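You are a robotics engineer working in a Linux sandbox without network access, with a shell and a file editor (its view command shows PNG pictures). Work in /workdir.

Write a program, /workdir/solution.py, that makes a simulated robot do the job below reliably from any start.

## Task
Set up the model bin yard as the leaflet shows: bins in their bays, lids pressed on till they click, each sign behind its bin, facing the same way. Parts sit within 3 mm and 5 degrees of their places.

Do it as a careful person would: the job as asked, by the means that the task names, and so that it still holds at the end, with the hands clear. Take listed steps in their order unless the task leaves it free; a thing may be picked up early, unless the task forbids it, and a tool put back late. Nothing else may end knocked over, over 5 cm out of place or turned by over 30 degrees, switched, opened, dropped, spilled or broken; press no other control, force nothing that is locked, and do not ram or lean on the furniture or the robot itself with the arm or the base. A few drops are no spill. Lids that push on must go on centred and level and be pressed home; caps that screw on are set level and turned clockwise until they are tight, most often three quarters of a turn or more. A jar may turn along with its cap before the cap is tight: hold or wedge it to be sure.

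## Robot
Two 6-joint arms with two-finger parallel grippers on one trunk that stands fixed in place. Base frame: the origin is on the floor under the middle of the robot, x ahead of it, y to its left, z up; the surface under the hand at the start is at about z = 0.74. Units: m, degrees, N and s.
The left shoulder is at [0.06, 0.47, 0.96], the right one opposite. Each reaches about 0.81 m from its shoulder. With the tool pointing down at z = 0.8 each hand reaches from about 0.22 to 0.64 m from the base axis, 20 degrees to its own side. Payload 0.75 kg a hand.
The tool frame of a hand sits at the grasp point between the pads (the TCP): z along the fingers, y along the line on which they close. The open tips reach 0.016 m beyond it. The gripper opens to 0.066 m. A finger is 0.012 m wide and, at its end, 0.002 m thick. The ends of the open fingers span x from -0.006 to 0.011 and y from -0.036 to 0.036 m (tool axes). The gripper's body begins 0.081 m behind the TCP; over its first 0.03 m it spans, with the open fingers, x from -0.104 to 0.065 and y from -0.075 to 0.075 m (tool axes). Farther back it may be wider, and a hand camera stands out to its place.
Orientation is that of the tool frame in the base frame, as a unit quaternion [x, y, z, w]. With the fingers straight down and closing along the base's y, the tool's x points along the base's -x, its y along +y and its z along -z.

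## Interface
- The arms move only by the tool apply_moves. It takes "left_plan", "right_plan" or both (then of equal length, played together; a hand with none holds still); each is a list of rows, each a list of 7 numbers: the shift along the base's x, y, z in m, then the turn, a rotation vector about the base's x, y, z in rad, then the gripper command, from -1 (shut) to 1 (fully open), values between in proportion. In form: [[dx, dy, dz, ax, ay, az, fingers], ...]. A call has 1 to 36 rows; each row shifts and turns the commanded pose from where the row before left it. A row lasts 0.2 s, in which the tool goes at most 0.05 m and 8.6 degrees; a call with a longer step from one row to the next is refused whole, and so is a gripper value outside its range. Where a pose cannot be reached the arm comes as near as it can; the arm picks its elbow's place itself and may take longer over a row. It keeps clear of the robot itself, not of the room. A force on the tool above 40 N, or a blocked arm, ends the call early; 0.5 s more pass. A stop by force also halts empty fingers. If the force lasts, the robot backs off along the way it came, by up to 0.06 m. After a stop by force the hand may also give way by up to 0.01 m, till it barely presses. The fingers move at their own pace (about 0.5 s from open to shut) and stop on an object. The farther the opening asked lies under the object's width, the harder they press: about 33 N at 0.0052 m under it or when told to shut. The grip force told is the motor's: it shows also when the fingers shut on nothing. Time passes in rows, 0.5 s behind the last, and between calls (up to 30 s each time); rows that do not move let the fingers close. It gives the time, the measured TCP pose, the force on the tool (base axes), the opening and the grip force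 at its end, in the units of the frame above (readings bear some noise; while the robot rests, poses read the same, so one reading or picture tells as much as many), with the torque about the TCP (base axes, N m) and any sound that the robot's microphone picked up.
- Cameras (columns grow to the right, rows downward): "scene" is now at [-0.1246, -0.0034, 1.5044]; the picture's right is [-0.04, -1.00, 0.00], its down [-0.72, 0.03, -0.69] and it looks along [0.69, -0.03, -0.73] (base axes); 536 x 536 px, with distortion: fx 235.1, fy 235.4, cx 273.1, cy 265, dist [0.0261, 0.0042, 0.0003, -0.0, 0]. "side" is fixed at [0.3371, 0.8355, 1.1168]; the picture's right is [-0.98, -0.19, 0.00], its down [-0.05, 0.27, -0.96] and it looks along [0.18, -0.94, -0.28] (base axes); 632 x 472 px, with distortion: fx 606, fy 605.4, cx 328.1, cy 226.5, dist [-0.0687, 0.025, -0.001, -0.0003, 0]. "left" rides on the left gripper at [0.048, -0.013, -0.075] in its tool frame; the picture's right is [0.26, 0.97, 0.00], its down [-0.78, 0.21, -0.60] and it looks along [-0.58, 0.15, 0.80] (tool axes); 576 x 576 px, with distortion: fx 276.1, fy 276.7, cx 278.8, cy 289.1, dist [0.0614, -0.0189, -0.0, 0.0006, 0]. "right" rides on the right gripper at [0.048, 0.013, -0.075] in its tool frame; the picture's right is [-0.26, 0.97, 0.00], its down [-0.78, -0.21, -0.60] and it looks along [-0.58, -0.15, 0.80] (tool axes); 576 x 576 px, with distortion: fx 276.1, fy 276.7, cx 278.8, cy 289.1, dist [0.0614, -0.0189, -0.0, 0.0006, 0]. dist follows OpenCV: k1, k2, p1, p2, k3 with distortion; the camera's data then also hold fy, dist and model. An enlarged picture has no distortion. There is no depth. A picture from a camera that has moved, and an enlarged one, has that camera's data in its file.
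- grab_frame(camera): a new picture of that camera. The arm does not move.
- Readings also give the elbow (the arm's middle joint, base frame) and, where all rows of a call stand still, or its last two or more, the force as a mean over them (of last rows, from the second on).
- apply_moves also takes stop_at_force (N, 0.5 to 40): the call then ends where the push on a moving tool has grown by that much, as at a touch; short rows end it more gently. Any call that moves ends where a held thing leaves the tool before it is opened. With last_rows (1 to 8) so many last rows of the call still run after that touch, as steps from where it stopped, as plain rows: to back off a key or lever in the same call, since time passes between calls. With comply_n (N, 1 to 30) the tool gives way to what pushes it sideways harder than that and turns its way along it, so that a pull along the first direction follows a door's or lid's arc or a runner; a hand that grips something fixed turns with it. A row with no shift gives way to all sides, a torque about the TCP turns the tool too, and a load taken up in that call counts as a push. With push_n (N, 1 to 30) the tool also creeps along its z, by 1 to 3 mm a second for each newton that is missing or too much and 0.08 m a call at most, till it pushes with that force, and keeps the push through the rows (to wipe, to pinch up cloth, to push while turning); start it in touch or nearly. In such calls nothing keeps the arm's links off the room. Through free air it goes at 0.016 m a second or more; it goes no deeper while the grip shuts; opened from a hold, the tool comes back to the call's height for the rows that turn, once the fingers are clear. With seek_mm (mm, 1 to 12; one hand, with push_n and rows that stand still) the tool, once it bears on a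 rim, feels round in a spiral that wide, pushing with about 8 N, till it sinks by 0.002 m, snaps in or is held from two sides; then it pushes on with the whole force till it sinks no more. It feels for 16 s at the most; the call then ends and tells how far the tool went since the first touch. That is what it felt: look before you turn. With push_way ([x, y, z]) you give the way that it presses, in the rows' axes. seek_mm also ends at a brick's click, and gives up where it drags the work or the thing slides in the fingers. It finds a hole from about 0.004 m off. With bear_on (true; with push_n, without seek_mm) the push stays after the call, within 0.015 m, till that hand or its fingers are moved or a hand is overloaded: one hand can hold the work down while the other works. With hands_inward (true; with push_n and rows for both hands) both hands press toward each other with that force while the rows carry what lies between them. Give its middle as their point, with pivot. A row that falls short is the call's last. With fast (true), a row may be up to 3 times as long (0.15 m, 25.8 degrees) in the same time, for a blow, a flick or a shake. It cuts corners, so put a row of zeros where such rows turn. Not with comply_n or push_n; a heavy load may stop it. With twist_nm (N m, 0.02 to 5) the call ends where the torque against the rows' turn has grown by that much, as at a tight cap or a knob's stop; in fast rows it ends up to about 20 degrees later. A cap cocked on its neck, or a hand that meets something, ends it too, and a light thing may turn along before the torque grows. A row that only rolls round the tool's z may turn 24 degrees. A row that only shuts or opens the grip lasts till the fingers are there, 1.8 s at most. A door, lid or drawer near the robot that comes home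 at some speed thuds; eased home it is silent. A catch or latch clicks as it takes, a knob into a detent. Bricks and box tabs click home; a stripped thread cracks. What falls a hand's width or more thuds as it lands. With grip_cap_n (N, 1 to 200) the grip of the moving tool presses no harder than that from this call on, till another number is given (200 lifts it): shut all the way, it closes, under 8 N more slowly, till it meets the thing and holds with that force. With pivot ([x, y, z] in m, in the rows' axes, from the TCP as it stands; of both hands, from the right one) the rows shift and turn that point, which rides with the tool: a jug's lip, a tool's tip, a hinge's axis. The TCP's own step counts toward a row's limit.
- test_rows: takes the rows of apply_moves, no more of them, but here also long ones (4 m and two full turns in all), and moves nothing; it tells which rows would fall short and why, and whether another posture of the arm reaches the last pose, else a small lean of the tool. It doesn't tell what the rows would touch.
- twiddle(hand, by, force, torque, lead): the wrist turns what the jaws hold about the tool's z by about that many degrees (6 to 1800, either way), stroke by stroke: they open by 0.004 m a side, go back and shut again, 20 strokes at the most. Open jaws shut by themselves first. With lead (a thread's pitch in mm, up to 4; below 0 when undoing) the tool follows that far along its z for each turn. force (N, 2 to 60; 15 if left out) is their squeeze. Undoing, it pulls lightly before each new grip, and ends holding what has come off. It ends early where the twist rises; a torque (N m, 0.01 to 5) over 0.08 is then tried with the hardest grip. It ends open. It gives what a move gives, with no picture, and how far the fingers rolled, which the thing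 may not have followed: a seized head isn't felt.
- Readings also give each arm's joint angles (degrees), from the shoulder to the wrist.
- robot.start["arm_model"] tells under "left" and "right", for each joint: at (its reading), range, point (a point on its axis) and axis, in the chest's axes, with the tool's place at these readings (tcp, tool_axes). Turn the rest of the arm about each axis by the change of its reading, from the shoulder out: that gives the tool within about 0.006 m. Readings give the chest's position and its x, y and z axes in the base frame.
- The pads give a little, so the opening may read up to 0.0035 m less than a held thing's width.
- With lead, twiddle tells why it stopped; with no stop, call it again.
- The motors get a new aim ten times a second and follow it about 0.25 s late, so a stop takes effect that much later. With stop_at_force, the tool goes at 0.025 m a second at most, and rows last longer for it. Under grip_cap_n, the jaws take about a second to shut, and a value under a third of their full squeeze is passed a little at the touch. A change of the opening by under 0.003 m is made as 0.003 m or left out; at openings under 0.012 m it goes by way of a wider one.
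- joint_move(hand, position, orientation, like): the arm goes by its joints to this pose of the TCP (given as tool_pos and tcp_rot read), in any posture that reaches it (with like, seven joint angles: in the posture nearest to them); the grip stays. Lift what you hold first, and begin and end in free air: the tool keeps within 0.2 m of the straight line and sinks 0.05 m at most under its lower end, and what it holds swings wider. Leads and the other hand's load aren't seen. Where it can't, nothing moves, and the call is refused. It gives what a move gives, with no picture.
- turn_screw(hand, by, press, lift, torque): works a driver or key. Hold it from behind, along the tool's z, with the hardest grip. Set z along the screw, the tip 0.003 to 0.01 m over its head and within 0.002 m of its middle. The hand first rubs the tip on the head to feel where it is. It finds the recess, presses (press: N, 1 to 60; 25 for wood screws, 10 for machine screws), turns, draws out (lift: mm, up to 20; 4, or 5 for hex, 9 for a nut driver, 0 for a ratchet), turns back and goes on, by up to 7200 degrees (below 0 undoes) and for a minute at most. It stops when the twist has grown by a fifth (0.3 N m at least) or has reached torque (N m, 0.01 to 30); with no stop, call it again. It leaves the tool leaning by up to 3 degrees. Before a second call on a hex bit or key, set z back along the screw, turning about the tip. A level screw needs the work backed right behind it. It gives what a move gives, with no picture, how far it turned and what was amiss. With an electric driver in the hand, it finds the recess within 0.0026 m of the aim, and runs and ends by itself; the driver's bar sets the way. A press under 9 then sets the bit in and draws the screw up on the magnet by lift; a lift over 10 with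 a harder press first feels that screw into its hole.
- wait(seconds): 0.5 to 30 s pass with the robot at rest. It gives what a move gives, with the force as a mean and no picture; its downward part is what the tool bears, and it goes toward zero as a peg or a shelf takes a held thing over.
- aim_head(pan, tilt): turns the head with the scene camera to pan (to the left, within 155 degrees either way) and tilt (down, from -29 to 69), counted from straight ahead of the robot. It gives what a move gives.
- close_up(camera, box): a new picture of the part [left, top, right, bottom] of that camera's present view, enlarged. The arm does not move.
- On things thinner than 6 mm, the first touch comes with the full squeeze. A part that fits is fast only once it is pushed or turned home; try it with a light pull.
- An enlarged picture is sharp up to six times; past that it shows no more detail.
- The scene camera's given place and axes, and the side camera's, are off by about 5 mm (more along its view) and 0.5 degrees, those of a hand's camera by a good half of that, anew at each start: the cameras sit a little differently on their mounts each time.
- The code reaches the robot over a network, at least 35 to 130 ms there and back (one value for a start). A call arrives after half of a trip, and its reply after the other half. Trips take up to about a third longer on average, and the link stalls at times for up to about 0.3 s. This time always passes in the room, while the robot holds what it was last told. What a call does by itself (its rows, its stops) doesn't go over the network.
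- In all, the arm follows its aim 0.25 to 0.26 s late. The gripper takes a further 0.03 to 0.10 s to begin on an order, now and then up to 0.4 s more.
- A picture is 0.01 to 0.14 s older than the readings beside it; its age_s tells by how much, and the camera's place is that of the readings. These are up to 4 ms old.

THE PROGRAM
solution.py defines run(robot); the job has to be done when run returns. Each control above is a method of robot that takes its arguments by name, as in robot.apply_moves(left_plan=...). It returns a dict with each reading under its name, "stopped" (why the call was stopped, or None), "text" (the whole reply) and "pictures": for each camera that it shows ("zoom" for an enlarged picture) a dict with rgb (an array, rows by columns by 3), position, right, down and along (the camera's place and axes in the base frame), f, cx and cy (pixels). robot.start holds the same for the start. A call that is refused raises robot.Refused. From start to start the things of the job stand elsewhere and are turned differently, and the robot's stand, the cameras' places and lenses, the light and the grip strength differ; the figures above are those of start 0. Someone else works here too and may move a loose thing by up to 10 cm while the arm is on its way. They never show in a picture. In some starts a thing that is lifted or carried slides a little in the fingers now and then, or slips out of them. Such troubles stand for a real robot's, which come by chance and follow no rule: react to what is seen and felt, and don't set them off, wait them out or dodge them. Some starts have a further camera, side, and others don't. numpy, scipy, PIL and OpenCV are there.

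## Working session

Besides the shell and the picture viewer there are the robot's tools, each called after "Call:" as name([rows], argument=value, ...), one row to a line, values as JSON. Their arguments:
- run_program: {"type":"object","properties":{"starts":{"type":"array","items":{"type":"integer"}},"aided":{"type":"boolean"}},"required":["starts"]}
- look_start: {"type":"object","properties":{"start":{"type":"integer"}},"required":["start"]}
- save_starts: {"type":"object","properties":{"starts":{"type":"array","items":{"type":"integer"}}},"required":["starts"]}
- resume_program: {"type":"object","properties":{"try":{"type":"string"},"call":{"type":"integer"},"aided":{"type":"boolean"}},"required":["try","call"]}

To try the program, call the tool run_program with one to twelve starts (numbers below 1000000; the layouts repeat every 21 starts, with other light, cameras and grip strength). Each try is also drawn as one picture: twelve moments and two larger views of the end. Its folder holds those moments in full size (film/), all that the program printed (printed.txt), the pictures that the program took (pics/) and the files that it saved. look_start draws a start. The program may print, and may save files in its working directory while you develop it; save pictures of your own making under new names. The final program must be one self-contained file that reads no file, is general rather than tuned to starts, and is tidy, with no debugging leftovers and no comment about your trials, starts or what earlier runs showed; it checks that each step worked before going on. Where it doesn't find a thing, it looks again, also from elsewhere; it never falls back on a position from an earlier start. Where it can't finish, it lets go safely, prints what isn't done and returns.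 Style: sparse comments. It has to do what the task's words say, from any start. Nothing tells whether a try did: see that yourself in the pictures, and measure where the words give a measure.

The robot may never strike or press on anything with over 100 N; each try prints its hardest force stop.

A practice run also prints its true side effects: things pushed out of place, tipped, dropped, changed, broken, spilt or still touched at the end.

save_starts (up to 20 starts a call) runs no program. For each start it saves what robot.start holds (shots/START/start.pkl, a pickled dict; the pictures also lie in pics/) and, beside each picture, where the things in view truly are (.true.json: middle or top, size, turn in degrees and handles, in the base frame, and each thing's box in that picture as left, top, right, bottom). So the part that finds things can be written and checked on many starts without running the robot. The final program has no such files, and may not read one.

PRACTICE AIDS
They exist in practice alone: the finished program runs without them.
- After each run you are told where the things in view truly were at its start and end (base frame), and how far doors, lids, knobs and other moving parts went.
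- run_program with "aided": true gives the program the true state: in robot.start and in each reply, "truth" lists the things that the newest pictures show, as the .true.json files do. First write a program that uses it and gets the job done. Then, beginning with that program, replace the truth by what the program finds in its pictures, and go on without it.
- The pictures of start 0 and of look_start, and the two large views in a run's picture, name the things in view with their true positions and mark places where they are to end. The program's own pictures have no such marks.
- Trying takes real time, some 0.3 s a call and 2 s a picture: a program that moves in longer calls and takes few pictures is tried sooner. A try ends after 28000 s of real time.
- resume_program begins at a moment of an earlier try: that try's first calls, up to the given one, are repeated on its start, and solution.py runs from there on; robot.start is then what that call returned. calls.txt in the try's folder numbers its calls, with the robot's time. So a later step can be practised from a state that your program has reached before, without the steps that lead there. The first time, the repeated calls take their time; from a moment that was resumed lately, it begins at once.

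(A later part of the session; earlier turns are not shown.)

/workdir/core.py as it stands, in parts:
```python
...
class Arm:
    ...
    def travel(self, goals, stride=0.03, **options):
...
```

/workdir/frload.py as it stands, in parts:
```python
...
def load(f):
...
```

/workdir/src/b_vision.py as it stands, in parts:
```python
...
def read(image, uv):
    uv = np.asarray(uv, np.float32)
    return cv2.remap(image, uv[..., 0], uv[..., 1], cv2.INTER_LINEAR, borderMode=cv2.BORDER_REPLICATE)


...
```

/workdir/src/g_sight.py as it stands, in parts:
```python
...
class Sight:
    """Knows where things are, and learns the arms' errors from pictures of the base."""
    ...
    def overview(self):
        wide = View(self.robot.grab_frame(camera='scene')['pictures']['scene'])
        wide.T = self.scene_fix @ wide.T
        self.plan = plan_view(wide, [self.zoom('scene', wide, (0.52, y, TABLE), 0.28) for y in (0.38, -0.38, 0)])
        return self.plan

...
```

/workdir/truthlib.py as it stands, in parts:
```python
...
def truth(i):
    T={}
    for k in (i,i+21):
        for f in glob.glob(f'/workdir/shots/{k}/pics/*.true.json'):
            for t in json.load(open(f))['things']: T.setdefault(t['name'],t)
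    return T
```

```bash
cd /workdir && cat src/c_fit.py src/d_parts.py
```

```text
# ---------------------------------------------------------------- fitting shapes to pictures

class Fit:
    """The rigid move D that lays some bodies on a picture, and how well they then lie on it."""

    def __init__(self, D, centre, share=0.0, count=0, information=None):
        self.D, self.share, self.count, self.information = D, share, count, information
        self.step = np.r_[at(D, centre) - centre, turn_of(D[:3, :3])]

    def good(self, share=0.55, count=25):
        return self.share >= share and self.count >= count


def about(centre, step):
    R = turn(step[3:])
    return pose(centre + step[:3] - R @ centre, R)


def spread(shift, rise, lean, yaw):
    """Covariance of a pose from its uncertainties in mm and degrees."""
    return np.diag(np.square([shift * MM, shift * MM, rise * MM, lean * DEG, lean * DEG, yaw * DEG]))


def refine(views, bodies, centre, prior, others=(), start=None, reaches=(8, 5, 3, 2)):
    """Pulls the edges of the bodies onto those in pictures taken from one place."""
    D = np.eye(4) if start is None else start
    stiffness = np.linalg.inv(prior)
    fit = Fit(D, centre)
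    for reach in reaches:
        here = at(D, centre)
        found = []
        for view in views:
            edges = Edges(view, [(shape, D @ T) for shape, T in bodies], others)
            if edges.count:
                offset, trust = edges.match(view, reach)
                _, which, many = np.unique(np.c_[edges.body, edges.a, edges.b], axis=0,
                                           return_inverse=True, return_counts=True)
                # points on one edge err together
                found.append(np.c_[offset, trust / (0.25 + 0.04 * many[which.ravel()]), edges.slopes(view, here)])
        if sum(map(len, found)) < 8:
            return Fit(D, centre)
        found = np.vstack(found)
        offset, trust, J = found[:, 0], found[:, 1], found[:, 2:]
        step = np.zeros(6)
        for width in np.geomspace(reach, max(0.7, reach / 4), 6):
            w = trust / (1 + ((offset - J @ step) / width) ** 2) ** 2
            information = J.T @ (J * w[:, None])
            step = np.linalg.solve(information + stiffness, J.T @ (w * offset) - stiffness @ fit.step)
        D = about(here, step) @ D
        hit = (np.abs(offset - J @ step) < 1.2) & (trust > 0)
        fit = Fit(D, centre, float(hit.mean()), int(hit.sum()), information)
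    return fit


def slide(view, bodies, centre, reach, others=(), rolls=(0,), depths=(1,), keep=2):
    """Rough matches by colour, from sliding the outlines over the picture."""
    eye = view.T[:3, 3]
    edges = Edges(view, bodies, others, spacing=8)
    if edges.count < 8:
        return []
    kinds = np.where(edges.kind == 'light', 'pale', edges.kind)
    use = np.flatnonzero([kind in TINTS or kind in ('pale', 'black') for kind in kinds])
    if len(use) < 6:
        return []
    use = use[np.linspace(0, len(use) - 1, min(len(use), 140)).astype(int)]
    stride = max(2.0, reach / 14)
    grid = np.arange(-reach, reach + 0.1, stride)
    shifts = np.array(list(itertools.product(grid, grid)))
    sight = (centre - eye) / norm(centre - eye)
    middle = view.project(centre)[0]
    turns = [turn(np.cross(sight, view.ray(middle + s) / norm(view.ray(middle + s)))) for s in shifts]
    turns = np.array(turns)
    found = []
    for roll, far in itertools.product(rolls, depths):
        D = about(centre, np.r_[(far - 1) * (centre - eye), roll * sight])
        uv = view.project(eye + np.einsum('sij,pj->spi', turns, at(D, edges.P[use]) - eye))[0]
        score = np.zeros(len(shifts))
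        for kind in set(kinds[use]):
            k = kinds[use] == kind
            out = edges.out[use][k] * (1 + stride)
            score += (read(view.tint(kind), uv[:, k] - out) - read(view.tint(kind), uv[:, k] + out)).sum(1)
        score *= 1 - 0.15 * (shifts ** 2).sum(1) / reach ** 2
        for i in np.argsort(-score)[:12]:
            found.append((score[i] / len(use), shifts[i], pose(eye - turns[i] @ eye, turns[i]) @ D))
    best = []
    for item in sorted(found, key=lambda item: -item[0]):
        if len(best) < keep and all(norm(item[1] - other[1]) > 2.5 * stride for other in best):
            best.append(item)
    return [D for _, _, D in best]


def locate(view, bodies, centre, prior, others=(), reach=30, middle=None):
    """Like refine, but from a guess that may be off by so many pixels."""
    middle = centre if middle is None else middle
    starts = [None] + slide(view, bodies, middle, reach, others, np.array([-4, 0, 4]) * DEG, (0.94, 1, 1.06), 3)
    fits = [refine([view], bodies, centre, prior, others, D, (12, 8, 5, 3, 2)) for D in starts]
    return max(fits, key=lambda fit: fit.count * fit.share)


def match(views, bodies, centre, prior, others, reach, enough):
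    """Fits to a wide picture, searching farther if need be, and then to its enlarged parts as well."""
    fit = refine(views[:1], bodies, centre, prior, others)
    if reach > 20 or not fit.good(enough):
        middle = np.mean([at(T, shape.V).mean(0) for shape, T in bodies], 0)
        if not views[0].inside(views[0].project(middle)[0], 60):
            middle = centre
        wider = locate(views[0], bodies, centre, prior, others, max(reach, 16), middle)
        fit = max(fit, wider, key=lambda each: each.count * each.share)
    if len(views) > 1:
        sharp = refine(views, bodies, centre, prior, others, fit.D, (5, 3, 2))
        sharp.share = (sharp.share + fit.share) / 2
        return sharp
    return fit


# ---------------------------------------------------------------- the parts of the model

# Each part has its origin under its middle, x to the right and y to the back, as the leaflet shows it.
COLUMNS = {'blue': -123, 'yellow': -41, 'red': 41, 'green': 123}
SLAB, WALL, WALL_Y = 18, 40, 58


def base_shape():
    shape = Shape()
    shape.solid(block(336, 144, 0, SLAB), 'dark')
    shape.outline(ring(336, 144, SLAB), 'plain', sides=(1, 2, 3))
    shape.solid(block(336, 28, SLAB, WALL, y=WALL_Y), 'brown')
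    shape.outline(ring(336, 28, WALL, y=WALL_Y), 'plain')
    half = [(21.25, -40.4), (21.25, -10), (26.8, -10), (26.8, 11.8)]
    bay = half + [(-x, y) for x, y in half[::-1]]
    for column in COLUMNS.values():
        shape.outline([(column + x, y, SLAB) for x, y in bay], 'dark')
        shape.outline(ring(74, 16, SLAB + 0.4, 0, column, -58), 'light')
        shape.outline(ring(10.7, 10.7, WALL, 0, column, WALL_Y), 'dark')
    return shape


def bin_shape(colour):
    shape = Shape()
    shape.solid(np.vstack([ring(40, 42, 0, 4), ring(50, 52, 75.5, 4.5), ring(49, 51, 76, 4)]), colour)
    shape.outline(ring(45, 47, 76, 2.7), 'plain')
    shape.solid(block(33.5, 3.4, 68, 71.4, y=32), colour)
    angles = np.linspace(0, 2 * np.pi, 14, endpoint=False)
    for side in (1, -1):
        shape.solid([(side * x, 19 + 10 * np.cos(a), 10 + 10 * np.sin(a)) for x in (21.4, 25.7) for a in angles], 'black')
    return shape


def lid_shape(colour):
    shape = Shape()
    shape.solid(block(44, 46, 0, 4))
    shape.solid(block(53, 55, 4, 12, 1.8), colour)
    shape.solid(block(30, 12, 10, 24, 2), colour)
    shape.outline(ring(52, 54, 11.5), 'plain')
    shape.outline(ring(29, 11, 23.5), 'plain')
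    return shape


def sign_shape(colour):
    shape = Shape()
    shape.solid(np.vstack([ring(7.6, 7.6, 0), ring(10, 10, 1.6), ring(10, 10, 84)]), 'plain')
    shape.solid(block(46, 12, 84, 130, 1.1), colour)
    shape.outline([(x, -6.15, 107 + y) for x, y, _ in ring(37.1, 37.1, 0, 2.5)], 'pale')
    return shape


def finger_shape(side):
    shape = Shape()
    corners = [(8.6, 0, 16.6), (8.6, 1.6, 16.6), (-1.2, -0.1, 16.4), (-26.1, 6.6, -55), (22, 4, -55),
               (19.4, 22.8, -35), (-10, 22.8, -35)]
    shape.solid(np.array(corners) * [1, side, 1], 'black')
    shape.solid(block(54, 66, -95, -27, 12, x=5, y=side * 39))
    return shape


FINGERS = {side: finger_shape(side) for side in (1, -1)}


def fingers_at(tool, width):
    return [(shape, tool @ pose((0, side * width / 2, 0))) for side, shape in FINGERS.items()]


def hand_shape():
    shape = Shape()
    shape.solid(block(80, 150, -115, -81))
    shape.solid(block(66, 50, -145, -81, x=-71))
    shape.solid(block(34, 56, -100, -62, x=51))
    shape.solid(block(90, 90, -250, -115))
    return shape


HAND_BODY = hand_shape()


class Thing:
    def __init__(self, kind, colour):
        self.kind, self.colour = kind, colour
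        self.name = 'base' if kind == 'base' else f'{colour} {kind}'
        self.shape = base_shape() if kind == 'base' else {'bin': bin_shape, 'lid': lid_shape, 'sign': sign_shape}[kind](colour)
        self.middle = np.vstack([self.shape.V[ids] for ids, _, tint in self.shape.solids if tint == colour][:1]).mean(0)
        self.T = None
        self.home = False
        self.skin = self.shape.skin()

    def body(self, T=None):
        return self.shape, self.T if T is None else T

    def centre(self, T=None):
        return at(self.T if T is None else T, self.middle)
```

```bash
cd /workdir && cat src/e_arm.py
```

```text
# ---------------------------------------------------------------- arms

UPPER, FOREARM, HAND = np.array([0.06, 0, 0.3]), 0.3, 0.1997
LIMITS = np.array([[-150, 150], [-100, 66], [36, 168], [-160, 160], [14, 120], [-165, 165]]) * DEG
# how far each joint's aim runs ahead before the joint follows
PLAY = np.array([0.16, 0.74, 0.37, 0.22, 0.24, 0.19]) * DEG
# likely size of an arm's errors: joint offsets, its stand's place and turn, its hand's place and turn
ERRORS = np.r_[np.array([1.2, 0.8, 0.8, 2.5, 2, 2.5]) * DEG, np.array([1.5, 1.5, 3]) * MM, np.array([0.4, 0.4, 0.1]) * DEG,
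               np.ones(3) * MM, np.ones(3) * 0.4 * DEG]
OPEN = 0.066


class Trouble(Exception):
    """A step did not work out."""


def tool_turn(heading, tilt=0.0, lean=0.0):
    """Fingers down and the camera looking along the heading; tilt swings the tips that way, lean to the side."""
    return rz(heading) @ rx(lean) @ ry(np.pi - tilt)


class Arm:
    """Poses are where the tool truly is, as far as the errors of the readings are known."""

    def __init__(self, robot, side):
        self.robot, self.side = robot, side
        self.shoulder = np.array([0.06, 0.47 if side == 'left' else -0.47, 0.9601])
        self.rest = pose((0.33, 1.06 * self.shoulder[1], 1.05), tool_turn(0))
        self.error = np.zeros(len(ERRORS))
        self.slack = np.zeros(6)
        self.fingers = 1.0
        self.held = self.in_hand = self.held_width = None
        self.sounds = ''
        self.note(robot.start)

    def note(self, reply):
        R = Rotation.from_quat(reply[self.side + '_tcp_rot']).as_matrix()
        self.q = self.solve(pose(reply[self.side + '_tool_pos'], R))
        self.width = reply[self.side + '_gripper_width']
        self.force = np.array(reply[self.side + '_ft_force'])

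    def forward(self, q):
        R = rz(q[0]) @ ry(q[1])
        elbow = self.shoulder + R @ UPPER
        R = R @ ry(q[2])
        wrist = elbow + FOREARM * R[:, 2]
        R = R @ rz(q[3]) @ ry(q[4]) @ rz(q[5])
        return pose(wrist + HAND * R[:, 2], R)

    def solve(self, T):
        x, y, z = T[:3, 3] - HAND * T[:3, 2] - self.shoulder
        a = norm(UPPER)
        bend = np.arccos(np.clip((x * x + y * y + z * z - a * a - FOREARM ** 2) / (2 * a * FOREARM), -1, 1))
        rise = np.arctan2(np.hypot(x, y), z) - np.arctan2(FOREARM * np.sin(bend), a + FOREARM * np.cos(bend))
        crank = np.arctan2(UPPER[0], UPPER[2])
        swing = np.arctan2(y, x)
        W = (rz(swing) @ ry(rise + bend)).T @ T[:3, :3]
        return np.array([swing, rise - crank, bend + crank, np.arctan2(W[1, 2], W[0, 2]),
                         np.arccos(np.clip(W[2, 2], -1, 1)), np.arctan2(W[2, 1], -W[2, 0])])

    def true(self, q, error=None):
        e = self.error if error is None else error
        return about(self.shoulder, e[6:12]) @ self.forward(q + e[:6]) @ about(np.zeros(3), e[12:])

    def joints(self, T):
        e = self.error
        return self.solve(inv(about(self.shoulder, e[6:12])) @ T @ inv(about(np.zeros(3), e[12:]))) - e[:6]

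    @property
    def tool(self):
        return self.true(self.q)

    def error_slopes(self):
        T = self.tool
        return np.array([gap(T, self.true(self.q, self.error + d)) for d in np.eye(len(ERRORS)) * 1e-4]).T / 1e-4

    def margin(self, T):
        """How far the joints would be from their limits."""
        q = self.joints(T)
        return np.minimum(q - LIMITS[:, 0], LIMITS[:, 1] - q).min()

    def send(self, postures, **options):
        """Moves the joints' aims as the postures differ from the present one; False if something stopped that."""
        before = self.q
        poses = [self.forward(q) for q in [before, *postures]]
        steps = []
        for A, B in zip(poses, poses[1:]):
            step = gap(A, B)
            n = int(max(norm(step[:3]) / 0.048, norm(step[3:]) / (8.3 * DEG))) + 1
            steps += [step / n] * n
        for first in range(0, len(steps), 36):
            rows = [[*map(float, step), self.fingers] for step in steps[first:first + 36]]
            reply = self.robot.apply_moves(**{self.side + '_plan': rows}, **options)
            self.note(reply)
            self.sounds += str(reply.get('sound', ''))
            if reply['stopped']:
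                break
        if len(postures) > 2:
            for step in np.diff([before, *postures], axis=0):
                self.slack = np.clip(self.slack + step, -PLAY, PLAY)
        else:
            self.slack = np.clip(self.slack + postures[-1] - self.q, -PLAY - 0.08 * DEG, PLAY + 0.08 * DEG)
        if self.held and self.width < self.held_width - 4 * MM:
            raise Trouble(f'the {self.held.name} slipped out')
        return not reply['stopped']

    def route(self, goals, stride=0.03):
        """Poses on straight lines through the goals, turning the way that the wrist allows."""
        poses = [self.tool]
        for B in goals:
            A = poses[-1]
            qa, qb = self.joints(A), self.joints(B)
            step = gap(A, B)
            far = np.abs(qb - qa)[3:].max()
            n = int(max(norm(step[:3]) / stride, far / (6 * DEG), norm(step[3:]) / (6 * DEG))) + 1
            for t in np.arange(1, n + 1) / n:
                T = moved(A, t * step)
                if far > 60 * DEG:
                    R = self.true(qa + t * (qb - qa))[:3, :3]
                    axis = (1 - t) * A[:3, 2] + t * B[:3, 2]
                    T[:3, :3] = turn(np.cross(R[:, 2], axis / norm(axis))) @ R
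                poses.append(T)
        return poses[1:]

    def travel(self, goals, stride=0.03, **options):
        postures = [self.joints(T) for T in self.route(goals, stride)]
        if len(postures) <= 2:
            return self.nudge(goals[-1], **options)
        lead = -self.slack
        for k, step in enumerate(np.diff([self.q, *postures], axis=0)):
            lead = np.clip(lead + self.slack + 4 * step, -PLAY, PLAY) - self.slack
            postures[k] = postures[k] + lead
        return self.send(postures, **options)

    def nudge(self, goal, **options):
        """A short move that also takes up the play of the joints."""
        wanted = self.joints(goal) - self.q
        weight = np.tanh(wanted / (0.12 * DEG))
        return self.send([self.q + wanted + weight * PLAY - np.abs(weight) * self.slack], **options)

    def settle(self, goal, within=1.5 * MM, tries=4):
        for _ in range(tries):
            off = gap(self.tool, goal)
            if norm(off[:3]) < within and norm(off[3:]) < 1.5 * DEG:
                return
            self.travel([goal])

    def grip(self, width, **options):
        self.fingers = float(np.clip(2 * width / OPEN - 1, -1, 1))
        self.send([self.q], **options)

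    def release(self, width=OPEN):
        self.held = None
        self.grip(width)
```

```bash
cd /workdir && cat src/f_find.py src/g_sight.py; cat solution.py dbg.py truthlib.py
```

```text
# ---------------------------------------------------------------- finding things on the table

TABLE = 0.74
FIELD = np.array([[0.15, -0.68], [0.95, 0.68]])


def plan_view(wide, tiles):
    """The scene camera's pictures joined into one that looks straight down, a pixel to a millimetre."""
    eye = wide.T[:3, 3]
    rows, columns = np.round((FIELD[1] - FIELD[0]) / MM).astype(int)
    x, y = np.meshgrid(FIELD[1, 0] - MM * np.arange(rows), FIELD[1, 1] - MM * np.arange(columns), indexing='ij')
    ground = np.stack([x, y, np.full_like(x, TABLE)], -1)
    rough = read(wide.raw, wide.project(ground)[0])
    rgb = rough.copy()
    for tile in tiles:
        uv = tile.project(ground)[0]
        covered = tile.inside(uv, 1)
        if covered.any():
            sharp = read(tile.raw, uv)[covered]
            rgb[covered] = sharp * rough[covered].mean() / sharp.mean()
    cy, cx = (FIELD[1] - eye[:2]) / MM + 0.5
    return View({'rgb': rgb, 'position': eye, 'right': [0, -1, 0], 'down': [-1, 0, 0], 'along': -UP,
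                 'f': (eye[2] - TABLE) / MM, 'cx': cx, 'cy': cy}, wide.cast)


def painted(view, bodies, corner, size, colour):
    """A window in which 1 marks the colour, 2 what is black, 3 the first body's rest and 4 the other bodies."""
    canvas = np.zeros(size[::-1], np.uint8)
    layers = []
    for number, (shape, T) in enumerate(bodies):
        uv, depth = view.project(at(T, shape.V))
        for ids, _, kind in shape.solids:
            if depth[ids].min() > 0.005:
                mark = 4 if number else 1 if kind == colour else 2 if kind == 'black' else 3
                layers.append((norm(at(T, shape.V[ids].mean(0)) - view.T[:3, 3]) + 0.2 * (kind == 'dark'), uv[ids], mark))
    for _, points, mark in sorted(layers, key=lambda layer: -layer[0]):
        cv2.fillConvexPoly(canvas, cv2.convexHull(np.round((points - corner) * 16).astype(np.int32)), mark, shift=4)
    shape, T = bodies[0]
    sight = at(inv(T), view.T[:3, 3])
    panel = [a for a, _, kind, normal in shape.lines if kind == 'pale' and normal @ (sight - shape.V[a]) > 0]
    if panel:
        points = view.project(at(T, shape.V[panel]))[0]
        cv2.fillConvexPoly(canvas, cv2.convexHull(np.round((points - corner) * 16).astype(np.int32)), 3, shift=4)
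    return canvas


def window(image, corner, size):
    return cv2.warpAffine(image, np.array([[1, 0, -corner[0]], [0, 1, -corner[1]]], float), tuple(map(int, size)))


def frame_of(view, thing, T, border):
    uv = np.clip(view.project(at(T, thing.shape.V))[0], -200, view.size + 200)
    corner = np.floor(uv.min(0)).astype(int) - border
    return corner, np.ceil(uv.max(0)).astype(int) + border - corner


def likeness(view, thing, T, others=()):
    """How well the thing's colours agree with the picture there, from 0 to 1."""
    corner, size = frame_of(view, thing, T, 12)
    marks = painted(view, [thing.body(T), *others], corner, size, thing.colour)
    seen = window(np.ones(view.size[::-1], np.float32), corner, size) > 0
    tint, black = window(view.tint(thing.colour), corner, size), window(view.tint('black'), corner, size)
    own, wheels = (marks == 1) & seen, (marks == 2) & seen
    near = cv2.dilate(own.astype(np.uint8), np.ones((17, 17))).astype(bool) & ~own & (marks != 4)
    return (tint[own].sum() + 2 * black[wheels].sum()) / (own.sum() + 2 * wheels.sum() + tint[near].sum() + 30)


def patches(view, colour, least):
    mask = cv2.morphologyEx((view.tint(colour) > 0.5).astype(np.uint8), cv2.MORPH_CLOSE, np.ones((5, 5)))
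    _, _, stats, middles = cv2.connectedComponentsWithStats(mask)
    found = []
    for (x, y, w, h, area), middle in zip(stats[1:], middles[1:]):
        if area >= least:
            found.append(middle)
            if min(w, h) > 20 and 90 < max(w, h) < 260 and colour != 'brown':
                found += [np.array([x + w * a, y + h * b]) for a in (0.25, 0.75) for b in (0.25, 0.75)]
    return found


def guesses(view, thing, rests, reach=24):
    """Places where a patch of the thing's colour has the thing's outline, the best first."""
    tint, black = view.tint(thing.colour), view.tint('black')
    found = []
    for middle, rest in itertools.product(patches(view, thing.colour, 1500 if thing.kind == 'base' else 250), rests):
        ground = view.on_level(middle, thing.centre(rest)[2])
        for yaw in np.arange(0, 360, 6 if thing.kind == 'base' else 15) * DEG:
            T = flat(0, 0, 0, yaw) @ rest
            T = shifted(T, ground - thing.centre(T))
            corner, size = frame_of(view, thing, T, 8)
            marks = painted(view, [thing.body(T)], corner, size, thing.colour)
            own, wheels = (marks == 1).astype(np.float32), (marks == 2).astype(np.float32)
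            weights = own - (cv2.dilate(own, np.ones((15, 15))) - own)
            score = cv2.matchTemplate(window(tint, corner - reach, size + 2 * reach), weights, cv2.TM_CCORR)
            if wheels.any():
                score += cv2.matchTemplate(window(black, corner - reach, size + 2 * reach), 2 * wheels, cv2.TM_CCORR)
            _, best, _, place = cv2.minMaxLoc(score / (own.sum() + 2 * wheels.sum() + 30))
            found.append((best, shifted(T, view.on_level(middle + np.array(place) - reach, ground[2]) - ground)))
    kept = []
    for best, T in sorted(found, key=lambda item: -item[0]):
        if best > 0.25 and all(norm(gap(T, other)[:3]) > 0.02 or norm(gap(T, other)[3:]) > 25 * DEG for other in kept):
            kept.append(T)
    return kept


def find(view, thing, rests, others=(), tries=10):
    """The pose in which the thing best fits the plan view, and how well."""
    best = (0, None)
    for T in guesses(view, thing, rests)[:tries]:
        fit = refine([view], [thing.body(T)], thing.centre(T), spread(10, 1, 0.3, 10), others, reaches=(8, 5, 3, 2))
        T = fit.D @ T
        score = np.sqrt(fit.share * likeness(view, thing, T, others)) * min(1, fit.count / 15)
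        best = max(best, (score, T), key=lambda item: item[0])
    return best


# ---------------------------------------------------------------- keeping track of things

BOARD = 0.748
STRAY = spread(0.35, 0.35, 0.1, 0.1)


class Sight:
    """Knows where things are, and learns the arms' errors from pictures of the base."""

    def __init__(self, robot, arms):
        self.robot, self.arms = robot, arms
        self.base = Thing('base', 'brown')
        self.parts = [Thing(kind, colour) for kind in ('bin', 'lid', 'sign') for colour in COLUMNS]
        self.covariance = np.diag(np.square(np.r_[ERRORS, ERRORS, 0.01, 0.01, 2 * DEG]))
        self.scene_fix = np.eye(4)
        self.casts, self.mounts, self.read_mounts = {}, {}, {}
        self.plan = None
        for arm in arms:
            self.mount_camera(arm, robot.start['pictures'][arm.side])

    def mount_camera(self, arm, picture):
        """Finds from the fingertips how the hand's camera sits."""
        view = View(picture)
        prior = spread(3, 3, 0.3, 0.3)
        fit = refine([view], fingers_at(arm.tool, arm.width), view.T[:3, 3], prior, reaches=(30, 22, 16, 10, 6, 3, 2))
        self.casts[arm.side] = view.cast
        self.read_mounts[arm.side] = inv(arm.tool) @ view.T
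        self.mounts[arm.side] = inv(fit.D @ arm.tool) @ view.T

    def bodies(self, *without):
        return [thing.body() for thing in [self.base, *self.parts] if thing.T is not None and thing not in without]

    def move_base(self, T):
        D = T @ inv(self.base.T)
        for thing in [self.base, *(part for part in self.parts if part.home)]:
            thing.T = D @ thing.T

    def forget_base(self):
        self.covariance[-3:, -3:] += np.diag(np.square([0.015, 0.015, 4 * DEG]))

    def zoom(self, camera, wide, point, radius):
        (u, v), depth = wide.project(point)
        half = float(np.clip(wide.f[0] * radius / max(depth, 0.02), wide.size[0] / 12, wide.size[0] / 3))
        u, v = np.clip([u, v], half, wide.size - half)
        box = [float(u - half), float(v - half), float(u + half), float(v + half)]
        view = View(self.robot.close_up(camera=camera, box=box)['pictures']['zoom'], wide.cast)
        view.T = wide.T
        return view

    def overview(self):
        wide = View(self.robot.grab_frame(camera='scene')['pictures']['scene'])
        wide.T = self.scene_fix @ wide.T
        self.plan = plan_view(wide, [self.zoom('scene', wide, (0.52, y, TABLE), 0.28) for y in (0.38, -0.38, 0)])
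        return self.plan

    def survey(self):
        """Looks over the table for the base and for all that isn't in its place yet."""
        plan = self.overview()
        score, T = find(plan, self.base, [pose((0, 0, TABLE))], tries=6)
        if score < 0.5:
            raise Trouble('the base is not to be seen')
        T = flat(*T[:2, 3], TABLE, yaw_of(T))
        if self.base.T is None:
            self.base.T = T
        self.move_base(T)
        self.forget_base()
        for part in self.parts:
            if not part.home and all(arm.held is not part for arm in self.arms):
                score, T = find(plan, part, [pose((0, 0, BOARD))], self.bodies(part))
                part.T = T if score > 0.5 else None
                print('survey', part.name, round(score, 2))

    def mend_scene_camera(self):
        plan = self.overview()
        fit = locate(plan, [self.base.body()], plan.T[:3, 3], spread(5, 6, 0.5, 0.5), self.bodies(self.base), 24, self.base.centre())
        if fit.good():
            self.scene_fix = inv(fit.D) @ self.scene_fix

    def look(self, arm):
        view = View(self.robot.grab_frame(camera=arm.side)['pictures'][arm.side], self.casts[arm.side])
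        q = arm.solve(view.T @ inv(self.read_mounts[arm.side]))
        arm.slack, arm.q = arm.slack + arm.q - q, q
        self.follow(arm, [view])
        return view

    def follow(self, arm, views):
        for view in views:
            view.T = arm.tool @ self.mounts[arm.side]
        if arm.held and arm.held is not self.base:
            arm.held.T = arm.tool @ arm.in_hand

    def see_base(self, arm, views, reach=0):
        """The base's pose as these pictures show it; improves the knowledge of the arm's errors."""
        base, centre = self.base, arm.tool[:3, 3]
        first = self.arms.index(arm) * len(ERRORS)
        G = np.zeros((6, len(self.covariance)))
        G[:, first:first + len(ERRORS)] = -arm.error_slopes()
        G[:2, -3:-1] = np.eye(2)
        G[:, -1] = np.r_[np.cross(UP, centre - base.T[:3, 3]), UP]
        kept = self.covariance.copy()
        kept[-3:, -3:] += np.diag(np.square([0.3 * MM, 0.3 * MM, 0.1 * DEG]))
        loose = kept.copy()
        loose[-3:, -3:] += np.diag(np.square([0.015, 0.015, 4 * DEG]))
        prior = G @ loose @ G.T + STRAY
        others = self.bodies(base) + fingers_at(arm.tool, arm.width)
        fit = match(views, [base.body()], centre, prior, others, reach, 0.75)
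        print('  base', arm.side, round(fit.share, 2), fit.count, (fit.step / UNITS).round(1))
        if not fit.good(0.7, 60):
            return None
        pull = (fit.information + np.linalg.inv(prior)) @ fit.step
        for P in (kept, loose):
            stiffness = np.linalg.inv(G @ P @ G.T + STRAY)
            after = np.linalg.inv(fit.information + stiffness)
            step = after @ pull
            if step @ stiffness @ step < 25:
                break
        gain = P @ G.T @ stiffness
        change = gain @ step
        self.covariance = P - gain @ (np.linalg.inv(stiffness) - after) @ gain.T
        seen = inv(arm.tool) @ fit.D @ base.T
        for number, each in enumerate(self.arms):
            each.error = each.error + change[number * len(ERRORS):(number + 1) * len(ERRORS)]
        self.move_base(flat(*(base.T[:2, 3] + change[-3:-1]), TABLE, yaw_of(base.T) + change[-1]))
        self.follow(arm, views)
        return arm.tool @ seen

    def see(self, arm, views, thing, prior, reach=0, poses=None):
        """Fits a part to these pictures, from its pose as known or from each of the poses."""
        others = self.bodies(thing) + fingers_at(arm.tool, arm.width)
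        fits = [(match(views, [thing.body(T)], thing.centre(T), prior, others, reach, 0.7), T) for T in poses or [thing.T]]
        fit, T = max(fits, key=lambda item: item[0].share * min(item[0].count, 60))
        T = fit.D @ T
        like = likeness(views[0], thing, T, others)
        print('  ', thing.name, [round(f.share, 2) for f, _ in fits], fit.count, round(like, 2), (fit.step / UNITS).round(1))
        if not fit.good(0.45, 25) or like < 0.55:
            return False
        thing.T = T
        if arm.held is thing:
            arm.in_hand = inv(arm.tool) @ T
        return True
import sys; sys.path.insert(0,'/workdir')
from core import *
import pickle
def run(robot):
    arms={h:Arm(robot,h) for h in('left','right')}
    for a in arms.values(): a.travel([pose((.33,a.shoulder[1]*1.06,1.05),tool_turn(0))],.045)
    sc=robot.grab_frame(camera='scene'); wide=View(sc['pictures']['scene']); tiles=[]
    for y in(.38,0,-.38):
        u,v=wide.project([.53,y,TABLE])[0]
        tiles.append(robot.close_up(camera='scene',box=[float(x) for x in(u-68,v-68,u+68,v+68)])['pictures']['zoom'])
    pickle.dump((sc,tiles),open('scene.pkl','wb'))
import sys; sys.path.insert(0,'/workdir')
from core import *
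import pickle,glob
np.set_printoptions(precision=3,suppress=True,linewidth=180)
def draw(view,E=None,reach=3,scale=1,crop=None,gain=1.):
    im=np.clip(view.rgb[...,::-1]*gain*220/view.white,0,255).astype(np.uint8)
    im=cv2.resize(im,None,fx=scale,fy=scale,interpolation=cv2.INTER_CUBIC)
    for e in ([] if E is None else E if isinstance(E,list) else [E]):
        if not e.count: continue
        d,w=e.match(view,reach)
        for uv,o,di,wi in zip(e.uv,e.out,d,w):
            p=tuple(((uv+.5)*scale*16-8).astype(int))
            c=(255,0,255) if wi==0 else (0,255,0) if abs(di)<1 else (255,255,0)
            if wi>0: cv2.line(im,p,tuple(((uv+o*di+.5)*scale*16-8).astype(int)),c,1,cv2.LINE_AA,4)
            cv2.circle(im,p,int(14*scale**.5),c,-1,cv2.LINE_AA,4)
    return im
def sheet(ims,cols,out='/tmp/m.png',size=None):
    if size: ims=[cv2.resize(i,(size,int(size*i.shape[0]/i.shape[1])),interpolation=cv2.INTER_AREA) for i in ims]
    h=max(i.shape[0] for i in ims); w=max(i.shape[1] for i in ims); r=(len(ims)+cols-1)//cols
    W=np.zeros((h*r,w*cols,3),np.uint8)
    for k,i in enumerate(ims): W[k//cols*h:k//cols*h+i.shape[0],k%cols*w:k%cols*w+i.shape[1]]=i
    cv2.imwrite(out,W)
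def log(run): return pickle.load(open(glob.glob(f'/workdir/runs/{run}*/log.pkl')[0],'rb'))
def tool_of(st,h): return pose(st[h+'_tool_pos'],Rotation.from_quat(st[h+'_tcp_rot']).as_matrix())
import json,glob
def truth(i):
    T={}
    for k in (i,i+21):
        for f in glob.glob(f'/workdir/shots/{k}/pics/*.true.json'):
            for t in json.load(open(f))['things']: T.setdefault(t['name'],t)
    return T
```

View /workdir/start0/pics/000_scene.png

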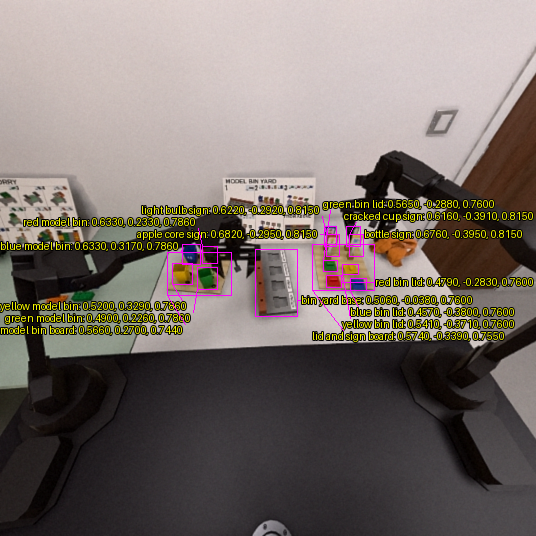

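```bash
cd /workdir && ls runs runs/010* runs/008*/ | head -80; cat mont.py explib.py; ls t
```

```text
runs:
003_start1
004_start10
005_start0
006_start1
007_start1
007_start8
008_start22
009_start0
009_start5
010_start16
010_start2
010_start3
010_start4
010_start6
010_start8

runs/008_start22/:
calls.txt
film
film.png
log.pkl
pics
printed.txt
solution.py

runs/010_start16:
calls.txt
film
film.png
pics
printed.txt
solution.py

runs/010_start2:
calls.txt
film
film.png
pics
printed.txt
solution.py

runs/010_start3:
calls.txt
film
film.png
pics
printed.txt
solution.py

runs/010_start4:
calls.txt
film
film.png
pics
printed.txt
solution.py

runs/010_start6:
calls.txt
film
film.png
pics
printed.txt
solution.py

runs/010_start8:
calls.txt
film
film.png
pics
printed.txt
solution.py
import sys
from PIL import Image, ImageDraw
def mont(files,out,cols=3,size=None,label=True):
    ims=[Image.open(f).convert('RGB') for f in files]
    if size: ims=[i.resize((size,int(size*i.height/i.width)),Image.LANCZOS) for i in ims]
    w=max(i.width for i in ims);h=max(i.height for i in ims)
    rows=(len(ims)+cols-1)//cols
    W=Image.new('RGB',(w*cols,h*rows))
    for j,im in enumerate(ims):
        if label: ImageDraw.Draw(im).text((3,3),files[j].split('/')[-1],fill=(255,0,255))
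        W.paste(im,((j%cols)*w,(j//cols)*h))
    W.save(out)
if __name__=='__main__':
    mont(sys.argv[4:],sys.argv[1],int(sys.argv[2]),int(sys.argv[3]) or None)
import numpy as np, pickle
from scipy.spatial.transform import Rotation as Rot
np.set_printoptions(precision=4,suppress=True,linewidth=160)
SH={'left':np.array([.06,.47,.96]),'right':np.array([.06,-.47,.96])}
def Rz(a): return Rot.from_euler('z',a,degrees=True).as_matrix()
def Ry(a): return Rot.from_euler('y',a,degrees=True).as_matrix()
def tool(az,tilt=0): return Rz(az)@Ry(180-tilt)
class X:
    def __init__(s,robot):
        s.r=robot; s.last=robot.start; s.g={'left':1,'right':1}; s.log=[]
    def pose(s,h): return np.array(s.last[h+'_tool_pos']),Rot.from_quat(s.last[h+'_tcp_rot']).as_matrix()
    def rows(s,h,rows,**k):
        for i in range(0,len(rows),36):
            s.last=s.r.apply_moves(**{h+'_plan':[list(map(float,r)) for r in rows[i:i+36]]},**k)
            if s.last['stopped']: print('STOP',s.last['stopped']); break
        return s.last
    def rel(s,h,d,w=(0,0,0),step=.03,**k):
        d=np.array(d,float);w=np.array(w,float)
        n=max(1,int(np.ceil(max(np.linalg.norm(d)/step,np.linalg.norm(w)/.12))))
        return s.rows(h,[[*(d/n),*(w/n),s.g[h]]]*n,**k)
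    def go(s,h,p,R=None,it=1,**k):
        for i in range(it):
            p0,R0=s.pose(h)
            w=Rot.from_matrix(R@R0.T).as_rotvec() if R is not None else np.zeros(3)
            s.rel(h,np.array(p)-p0,w,**k)
            p0,R0=s.pose(h)
            print(h,'err',(p0-p)*1000,np.degrees(Rot.from_matrix(R0@R.T).as_rotvec()) if R is not None else '',s.last[h+'_ft_force'])
    def grip(s,h,g,**k):
        s.g[h]=g; s.rows(h,[[0,0,0,0,0,0,g]],**k); print('grip',s.last[h+'_gripper_width'],s.last[h+'_grip_force'])
    def pic(s,cam,box=None,tag=''):
        r=s.r.close_up(camera=cam,box=[float(b) for b in box]) if box is not None else s.r.grab_frame(camera=cam)
        p=list(r['pictures'].values())[0]
        s.log.append(dict(tag=tag,cam=cam,pic=p,truth=r.get('truth'),state={k:v for k,v in s.last.items() if k not in('pictures','text')}))
        return p
    def zoom(s,cam,P,size,full,tag=''):
        d=np.array(P)-full['position']; z=d@full['along']
        u=full['cx']+full['f']*(d@full['right'])/z; v=full['cy']+full['f']*(d@full['down'])/z
        r=max(full['f']*size/z/2,full['rgb'].shape[0]/12); H,W=full['rgb'].shape[:2]
        u=np.clip(u,r,W-r);v=np.clip(v,r,H-r)
        return s.pic(cam,[u-r,v-r,u+r,v+r],tag)
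    def save(s): pickle.dump(s.log,open('log.pkl','wb'))
calbase.py
calbin.py
calfinger.py
callid.py
calsign.py
err.py
err2.py
```

```bash
cd /workdir && df -h /workdir | tail -1 && cat > devlog.py <<'EOF'
import pickle, glob, sys, cv2, numpy as np, time
def pack(r):
    r=dict(r)
    if r.get('pictures'):
        r['pictures']={k:{**p,'rgb':cv2.imencode('.png',np.asarray(p['rgb']))[1]} for k,p in r['pictures'].items()}
    return r
def unpack(r):
    r=dict(r)
    if r.get('pictures'):
        r['pictures']={k:{**p,'rgb':cv2.imdecode(p['rgb'],-1)} for k,p in r['pictures'].items()}
    return r
class Proxy:
    def __init__(s,robot):
        s.r=robot; s.start=robot.start; s.Refused=robot.Refused; s.calls=[('start',{},pack(robot.start))]
        s.truth={}; s.keep(robot.start); s.t=0
    def keep(s,r):
        t=r.get('truth')
        if t:
            for x in (t['things'] if isinstance(t,dict) else t): s.truth[x['name']]=dict(x,call=len(s.calls)-1)
        s.t=r.get('t',getattr(s,'t',0))
    def __getattr__(s,name):
        def call(**k):
            try: r=getattr(s.r,name)(**k)
            except s.Refused as e:
                s.calls.append((name,k,{'refused':str(e)})); raise
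            p=pack(r)
            if name not in('grab_frame','close_up'): p.pop('pictures',None)
            s.calls.append((name,k,p)); s.keep(r); return r
        return call
    def save(s): pickle.dump(s.calls,open('calls.pkl','wb'))
class End(BaseException): pass
class Replay:
    class Refused(Exception): pass
    def __init__(s,run):
        s.dir=glob.glob(f'/workdir/runs/{run}*')[0]
        s.calls=pickle.load(open(s.dir+'/calls.pkl','rb')); s.start=unpack(s.calls[0][2]); s.i=0
    def __getattr__(s,name):
        def call(**k):
            s.i+=1
            if s.i>=len(s.calls): raise End('log ends')
            n,kk,r=s.calls[s.i]
            if n!=name: raise End(f'call {s.i}: {name} but log has {n}')
            if 'refused' in r: raise s.Refused(r['refused'])
            return unpack(r)
        return call
def launch(robot,entry='run',extra=''):
    src=''.join(open(f).read() for f in sorted(glob.glob('/workdir/src/*.py')))+extra
    open('core_used.py','w').write(src)
    p=Proxy(robot); f=open('trace.txt','w')
    def trace(*a): print(f'[{len(p.calls)-1} {p.t:.0f}s]',*a,file=f,flush=True)
    ns={'__name__':'core','trace':trace}
    exec(compile(src,'core_used.py','exec'),ns)
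    ns['trace']=trace; ns['PROXY']=p
    np.set_printoptions(precision=3,suppress=True,linewidth=200)
    try: ns[entry](p)
    finally: p.save(); trace('cpu',round(time.process_time()))
EOF
sed -i "s/print('survey'/trace('survey'/; s/print('  base'/trace('  base'/; s/print('  ', thing.name/trace('  ', thing.name/" src/g_sight.py
cat >> src/a_geom.py <<'EOF'


def trace(*words):
    print(*words)
EOF
cat > solution.py <<'EOF'
import sys; sys.path.insert(0,'/workdir')
import devlog
def run(robot):
    devlog.launch(robot,'test','''
def test(robot):
    arms=[Arm(robot,h) for h in('left','right')]
    s=Sight(robot,arms)
    for a in arms: a.travel([a.rest],.045)
    s.overview()
''')
EOF
```

```text
/dev/vda        252G  2.0G   80G   3% /
```

Call:
run_program(starts=[1,2,4,6], aided=true)

```text
start 1: the program ran to its end; ended at 4 s after 6 calls; force stops 0; side effects: none; picture: runs/011_start1/film.png
truly, at the start (base frame, m): bin yard base middle [0.558, -0.085, 0.76], turned -87.0 degrees; blue model bin middle [0.634, 0.297, 0.786], turned 83.0 degrees; apple core sign middle [0.69, -0.352, 0.815], turned -90.0 degrees; yellow model bin middle [0.542, 0.297, 0.786], turned -176.0 degrees; cracked cup sign middle [0.63, -0.452, 0.815], turned -90.0 degrees; red model bin middle [0.64, 0.184, 0.786], turned -1.0 degrees; light bulb sign middle [0.63, -0.352, 0.815], turned -90.0 degrees; green model bin middle [0.525, 0.204, 0.786], turned 110.0 degrees; bottle sign middle [0.69, -0.452, 0.815], turned -90.0 degrees; blue bin lid middle [0.469, -0.452, 0.76], turned -120.0 degrees; yellow bin lid middle [0.573, -0.452, 0.76], turned -90.0 degrees; red bin lid middle [0.486, -0.352, 0.76], turned -90.0 degrees; green bin lid middle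 [0.56, -0.371, 0.76], turned -17.0 degrees; green two-by-four brick middle [0.451, 0.65, 0.752], turned 91.0 degrees; blue two-by-two brick middle [0.511, 0.633, 0.752], turned -92.0 degrees; lid and sign board middle [0.585, -0.402, 0.755], turned -90.0 degrees
truly, at the end (base frame, m): bin yard base middle [0.558, -0.085, 0.76], turned -87.0 degrees; blue model bin middle [0.634, 0.297, 0.786], turned 83.0 degrees; apple core sign middle [0.69, -0.352, 0.815], turned -90.0 degrees; yellow model bin middle [0.542, 0.297, 0.786], turned -176.0 degrees; cracked cup sign middle [0.63, -0.452, 0.815], turned -90.0 degrees; red model bin middle [0.64, 0.184, 0.786], turned -1.0 degrees; light bulb sign middle [0.63, -0.352, 0.815], turned -90.0 degrees; green model bin middle [0.525, 0.204, 0.786], turned 110.0 degrees; bottle sign middle [0.69, -0.452, 0.815], turned -90.0 degrees; blue bin lid middle [0.469, -0.452, 0.76], turned -120.0 degrees; yellow bin lid middle [0.573, -0.452, 0.76], turned -90.0 degrees; red bin lid middle [0.486, -0.352, 0.76], turned -90.0 degrees; green bin lid middle [0.56, -0.371, 0.76], turned -17.0 degrees; green two-by-four brick middle [0.451, 0.65, 0.752], turned 91.0 degrees; blue two-by-two brick middle [0.511, 0.633, 0.752], turned -92.0 degrees; lid and sign board middle [0.585, -0.402, 0.755], turned -90.0 degrees

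start 2: the program ran to its end; ended at 6 s after 6 calls; force stops 0; side effects: none; picture: runs/011_start2/film.png
truly, at the start (base frame, m): bin yard base middle [0.499, 0.061, 0.76], turned -32.0 degrees; blue model bin middle [0.613, 0.43, 0.786], turned -69.0 degrees; apple core sign middle [0.688, -0.193, 0.815], turned -90.0 degrees; yellow model bin middle [0.51, 0.419, 0.786], turned 124.0 degrees; cracked cup sign middle [0.628, -0.293, 0.815], turned -90.0 degrees; red model bin middle [0.633, 0.325, 0.786], turned 18.0 degrees; light bulb sign middle [0.628, -0.193, 0.815], turned -90.0 degrees; green model bin middle [0.531, 0.296, 0.786], turned -87.0 degrees; bottle sign middle [0.688, -0.293, 0.815], turned -90.0 degrees; blue bin lid middle [0.484, -0.292, 0.76], turned -90.0 degrees; yellow bin lid middle [0.571, -0.292, 0.76], turned -90.0 degrees; red bin lid middle [0.485, -0.192, 0.76], turned -90.0 degrees; green bin lid middle [0.572, -0.192, 0.76], turned -90.0 degrees; lid and sign board middle [0.583, -0.242, 0.755], turned -90.0 degrees; model bin board middle [0.568, 0.362, 0.744], turned -77.0 degrees
truly, at the end (base frame, m): bin yard base middle [0.499, 0.061, 0.76], turned -32.0 degrees; blue model bin middle [0.613, 0.43, 0.786], turned -69.0 degrees; apple core sign middle [0.688, -0.193, 0.815], turned -90.0 degrees; yellow model bin middle [0.51, 0.419, 0.786], turned 124.0 degrees; cracked cup sign middle [0.628, -0.293, 0.815], turned -90.0 degrees; red model bin middle [0.633, 0.325, 0.786], turned 18.0 degrees; light bulb sign middle [0.628, -0.193, 0.815], turned -90.0 degrees; green model bin middle [0.531, 0.296, 0.786], turned -87.0 degrees; bottle sign middle [0.688, -0.293, 0.815], turned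 -90.0 degrees; blue bin lid middle [0.484, -0.292, 0.76], turned -90.0 degrees; yellow bin lid middle [0.571, -0.292, 0.76], turned -90.0 degrees; red bin lid middle [0.485, -0.192, 0.76], turned -90.0 degrees; green bin lid middle [0.572, -0.192, 0.76], turned -90.0 degrees; model bin board middle [0.568, 0.362, 0.744], turned -77.0 degrees; green two-by-four brick middle [0.451, 0.8, 0.752], turned 91.0 degrees; orange t-shirt middle [0.675, -0.516, 0.768], its own corners (two of the hem, then the upper outer ends) [[0.738, -0.534, 0.742], [0.71, -0.447, 0.742], [0.679, -0.42, 0.741], [0.719, -0.598, 0.741]], the middle of its top edge [0.575, -0.495, 0.742], 20% lying open

start 4: the program ran to its end; ended at 6 s after 6 calls; force stops 0; side effects: none; picture: runs/011_start4/film.png
truly, at the start (base frame, m): bin yard base middle [0.558, -0.04, 0.76], turned 57.0 degrees; blue model bin middle [0.638, 0.36, 0.786], turned -75.0 degrees; apple core sign middle [0.69, -0.302, 0.815], turned -90.0 degrees; yellow model bin middle [0.526, 0.342, 0.786], turned -163.0 degrees; cracked cup sign middle [0.63, -0.402, 0.815], turned -90.0 degrees; red model bin middle [0.647, 0.254, 0.786], turned 12.0 degrees; light bulb sign middle [0.63, -0.302, 0.815], turned -90.0 degrees; green model bin middle [0.542, 0.236, 0.786], turned -93.0 degrees; bottle sign middle [0.69, -0.402, 0.815], turned -90.0 degrees; blue bin lid middle [0.486, -0.402, 0.76], turned -90.0 degrees; yellow bin lid middle [0.573, -0.402, 0.76], turned -90.0 degrees; red bin lid middle [0.486, -0.302, 0.76], turned -90.0 degrees; green bin lid middle [0.573, -0.302, 0.76], turned -90.0 degrees; model bin board middle [0.586, 0.298, 0.744], turned -83.0 degrees
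truly, at the end (base frame, m): bin yard base middle [0.558, -0.04, 0.76], turned 57.0 degrees; blue model bin middle [0.638, 0.36, 0.786], turned -75.0 degrees; apple core sign middle [0.69, -0.302, 0.815], turned -90.0 degrees; yellow model bin middle [0.526, 0.342, 0.786], turned -163.0 degrees; cracked cup sign middle [0.63, -0.402, 0.815], turned -90.0 degrees; red model bin middle [0.647, 0.254, 0.786], turned 12.0 degrees; light bulb sign middle [0.63, -0.302, 0.815], turned -90.0 degrees; green model bin middle [0.542, 0.236, 0.786], turned -93.0 degrees; bottle sign middle [0.69, -0.402, 0.815], turned -90.0 degrees; blue bin lid middle [0.486, -0.402, 0.76], turned -90.0 degrees; yellow bin lid middle [0.573, -0.402, 0.76], turned -90.0 degrees; red bin lid middle [0.486, -0.302, 0.76], turned -90.0 degrees; green bin lid middle [0.573, -0.302, 0.76], turned -90.0 degrees; green two-by-four brick middle [0.451, 0.7, 0.752], turned 91.0 degrees; blue two-by-two brick middle [0.511, 0.683, 0.752], turned -92.0 degrees; lid and sign board middle [0.585, -0.352, 0.755], turned -90.0 degrees

start 6: the program ran to its end; ended at 6 s after 6 calls; force stops 0; side effects: none; picture: runs/011_start6/film.png
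truly, at the start (base frame, m): bin yard base middle [0.522, -0.011, 0.76], turned -160.0 degrees; blue model bin middle [0.64, 0.319, 0.786], turned -74.0 degrees; apple core sign middle [0.677, -0.293, 0.815], turned -93.0 degrees; yellow model bin middle [0.539, 0.34, 0.786], turned -171.0 degrees; cracked cup sign middle [0.613, -0.39, 0.815], turned -93.0 degrees; red model bin middle [0.635, 0.24, 0.786], turned 92.0 degrees; light bulb sign middle [0.617, -0.29, 0.815], turned -93.0 degrees; green model bin middle [0.54, 0.233, 0.786], turned -101.0 degrees; bottle sign middle [0.672, -0.393, 0.815], turned -93.0 degrees; blue bin lid middle [0.469, -0.384, 0.76], turned -93.0 degrees; yellow bin lid middle [0.556, -0.388, 0.76], turned -93.0 degrees; red bin lid middle [0.46, -0.292, 0.76], turned -120.0 degrees; green bin lid middle [0.55, -0.298, 0.76], turned -105.0 degrees; lid and sign board middle [0.57, -0.338, 0.755], turned -93.0 degrees
truly, at the end (base frame, m): bin yard base middle [0.522, -0.011, 0.76], turned -160.0 degrees; blue model bin middle [0.64, 0.319, 0.786], turned -74.0 degrees; apple core sign middle [0.677, -0.293, 0.815], turned -93.0 degrees; yellow model bin middle [0.539, 0.34, 0.786], turned -171.0 degrees; cracked cup sign middle [0.613, -0.39, 0.815], turned -93.0 degrees; red model bin middle [0.635, 0.24, 0.786], turned 92.0 degrees; light bulb sign middle [0.617, -0.29, 0.815], turned -93.0 degrees; green model bin middle [0.54, 0.233, 0.786], turned -101.0 degrees; bottle sign middle [0.672, -0.393, 0.815], turned -93.0 degrees; blue bin lid middle [0.469, -0.384, 0.76], turned -93.0 degrees; yellow bin lid middle [0.556, -0.388, 0.76], turned -93.0 degrees; red bin lid middle [0.46, -0.292, 0.76], turned -120.0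 degrees; green bin lid middle [0.55, -0.298, 0.76], turned -105.0 degrees; green two-by-four brick middle [0.451, 0.7, 0.752], turned 91.0 degrees; blue two-by-two brick middle [0.511, 0.683, 0.752], turned -92.0 degrees; lid and sign board middle [0.57, -0.338, 0.755], turned -93.0 degrees
```

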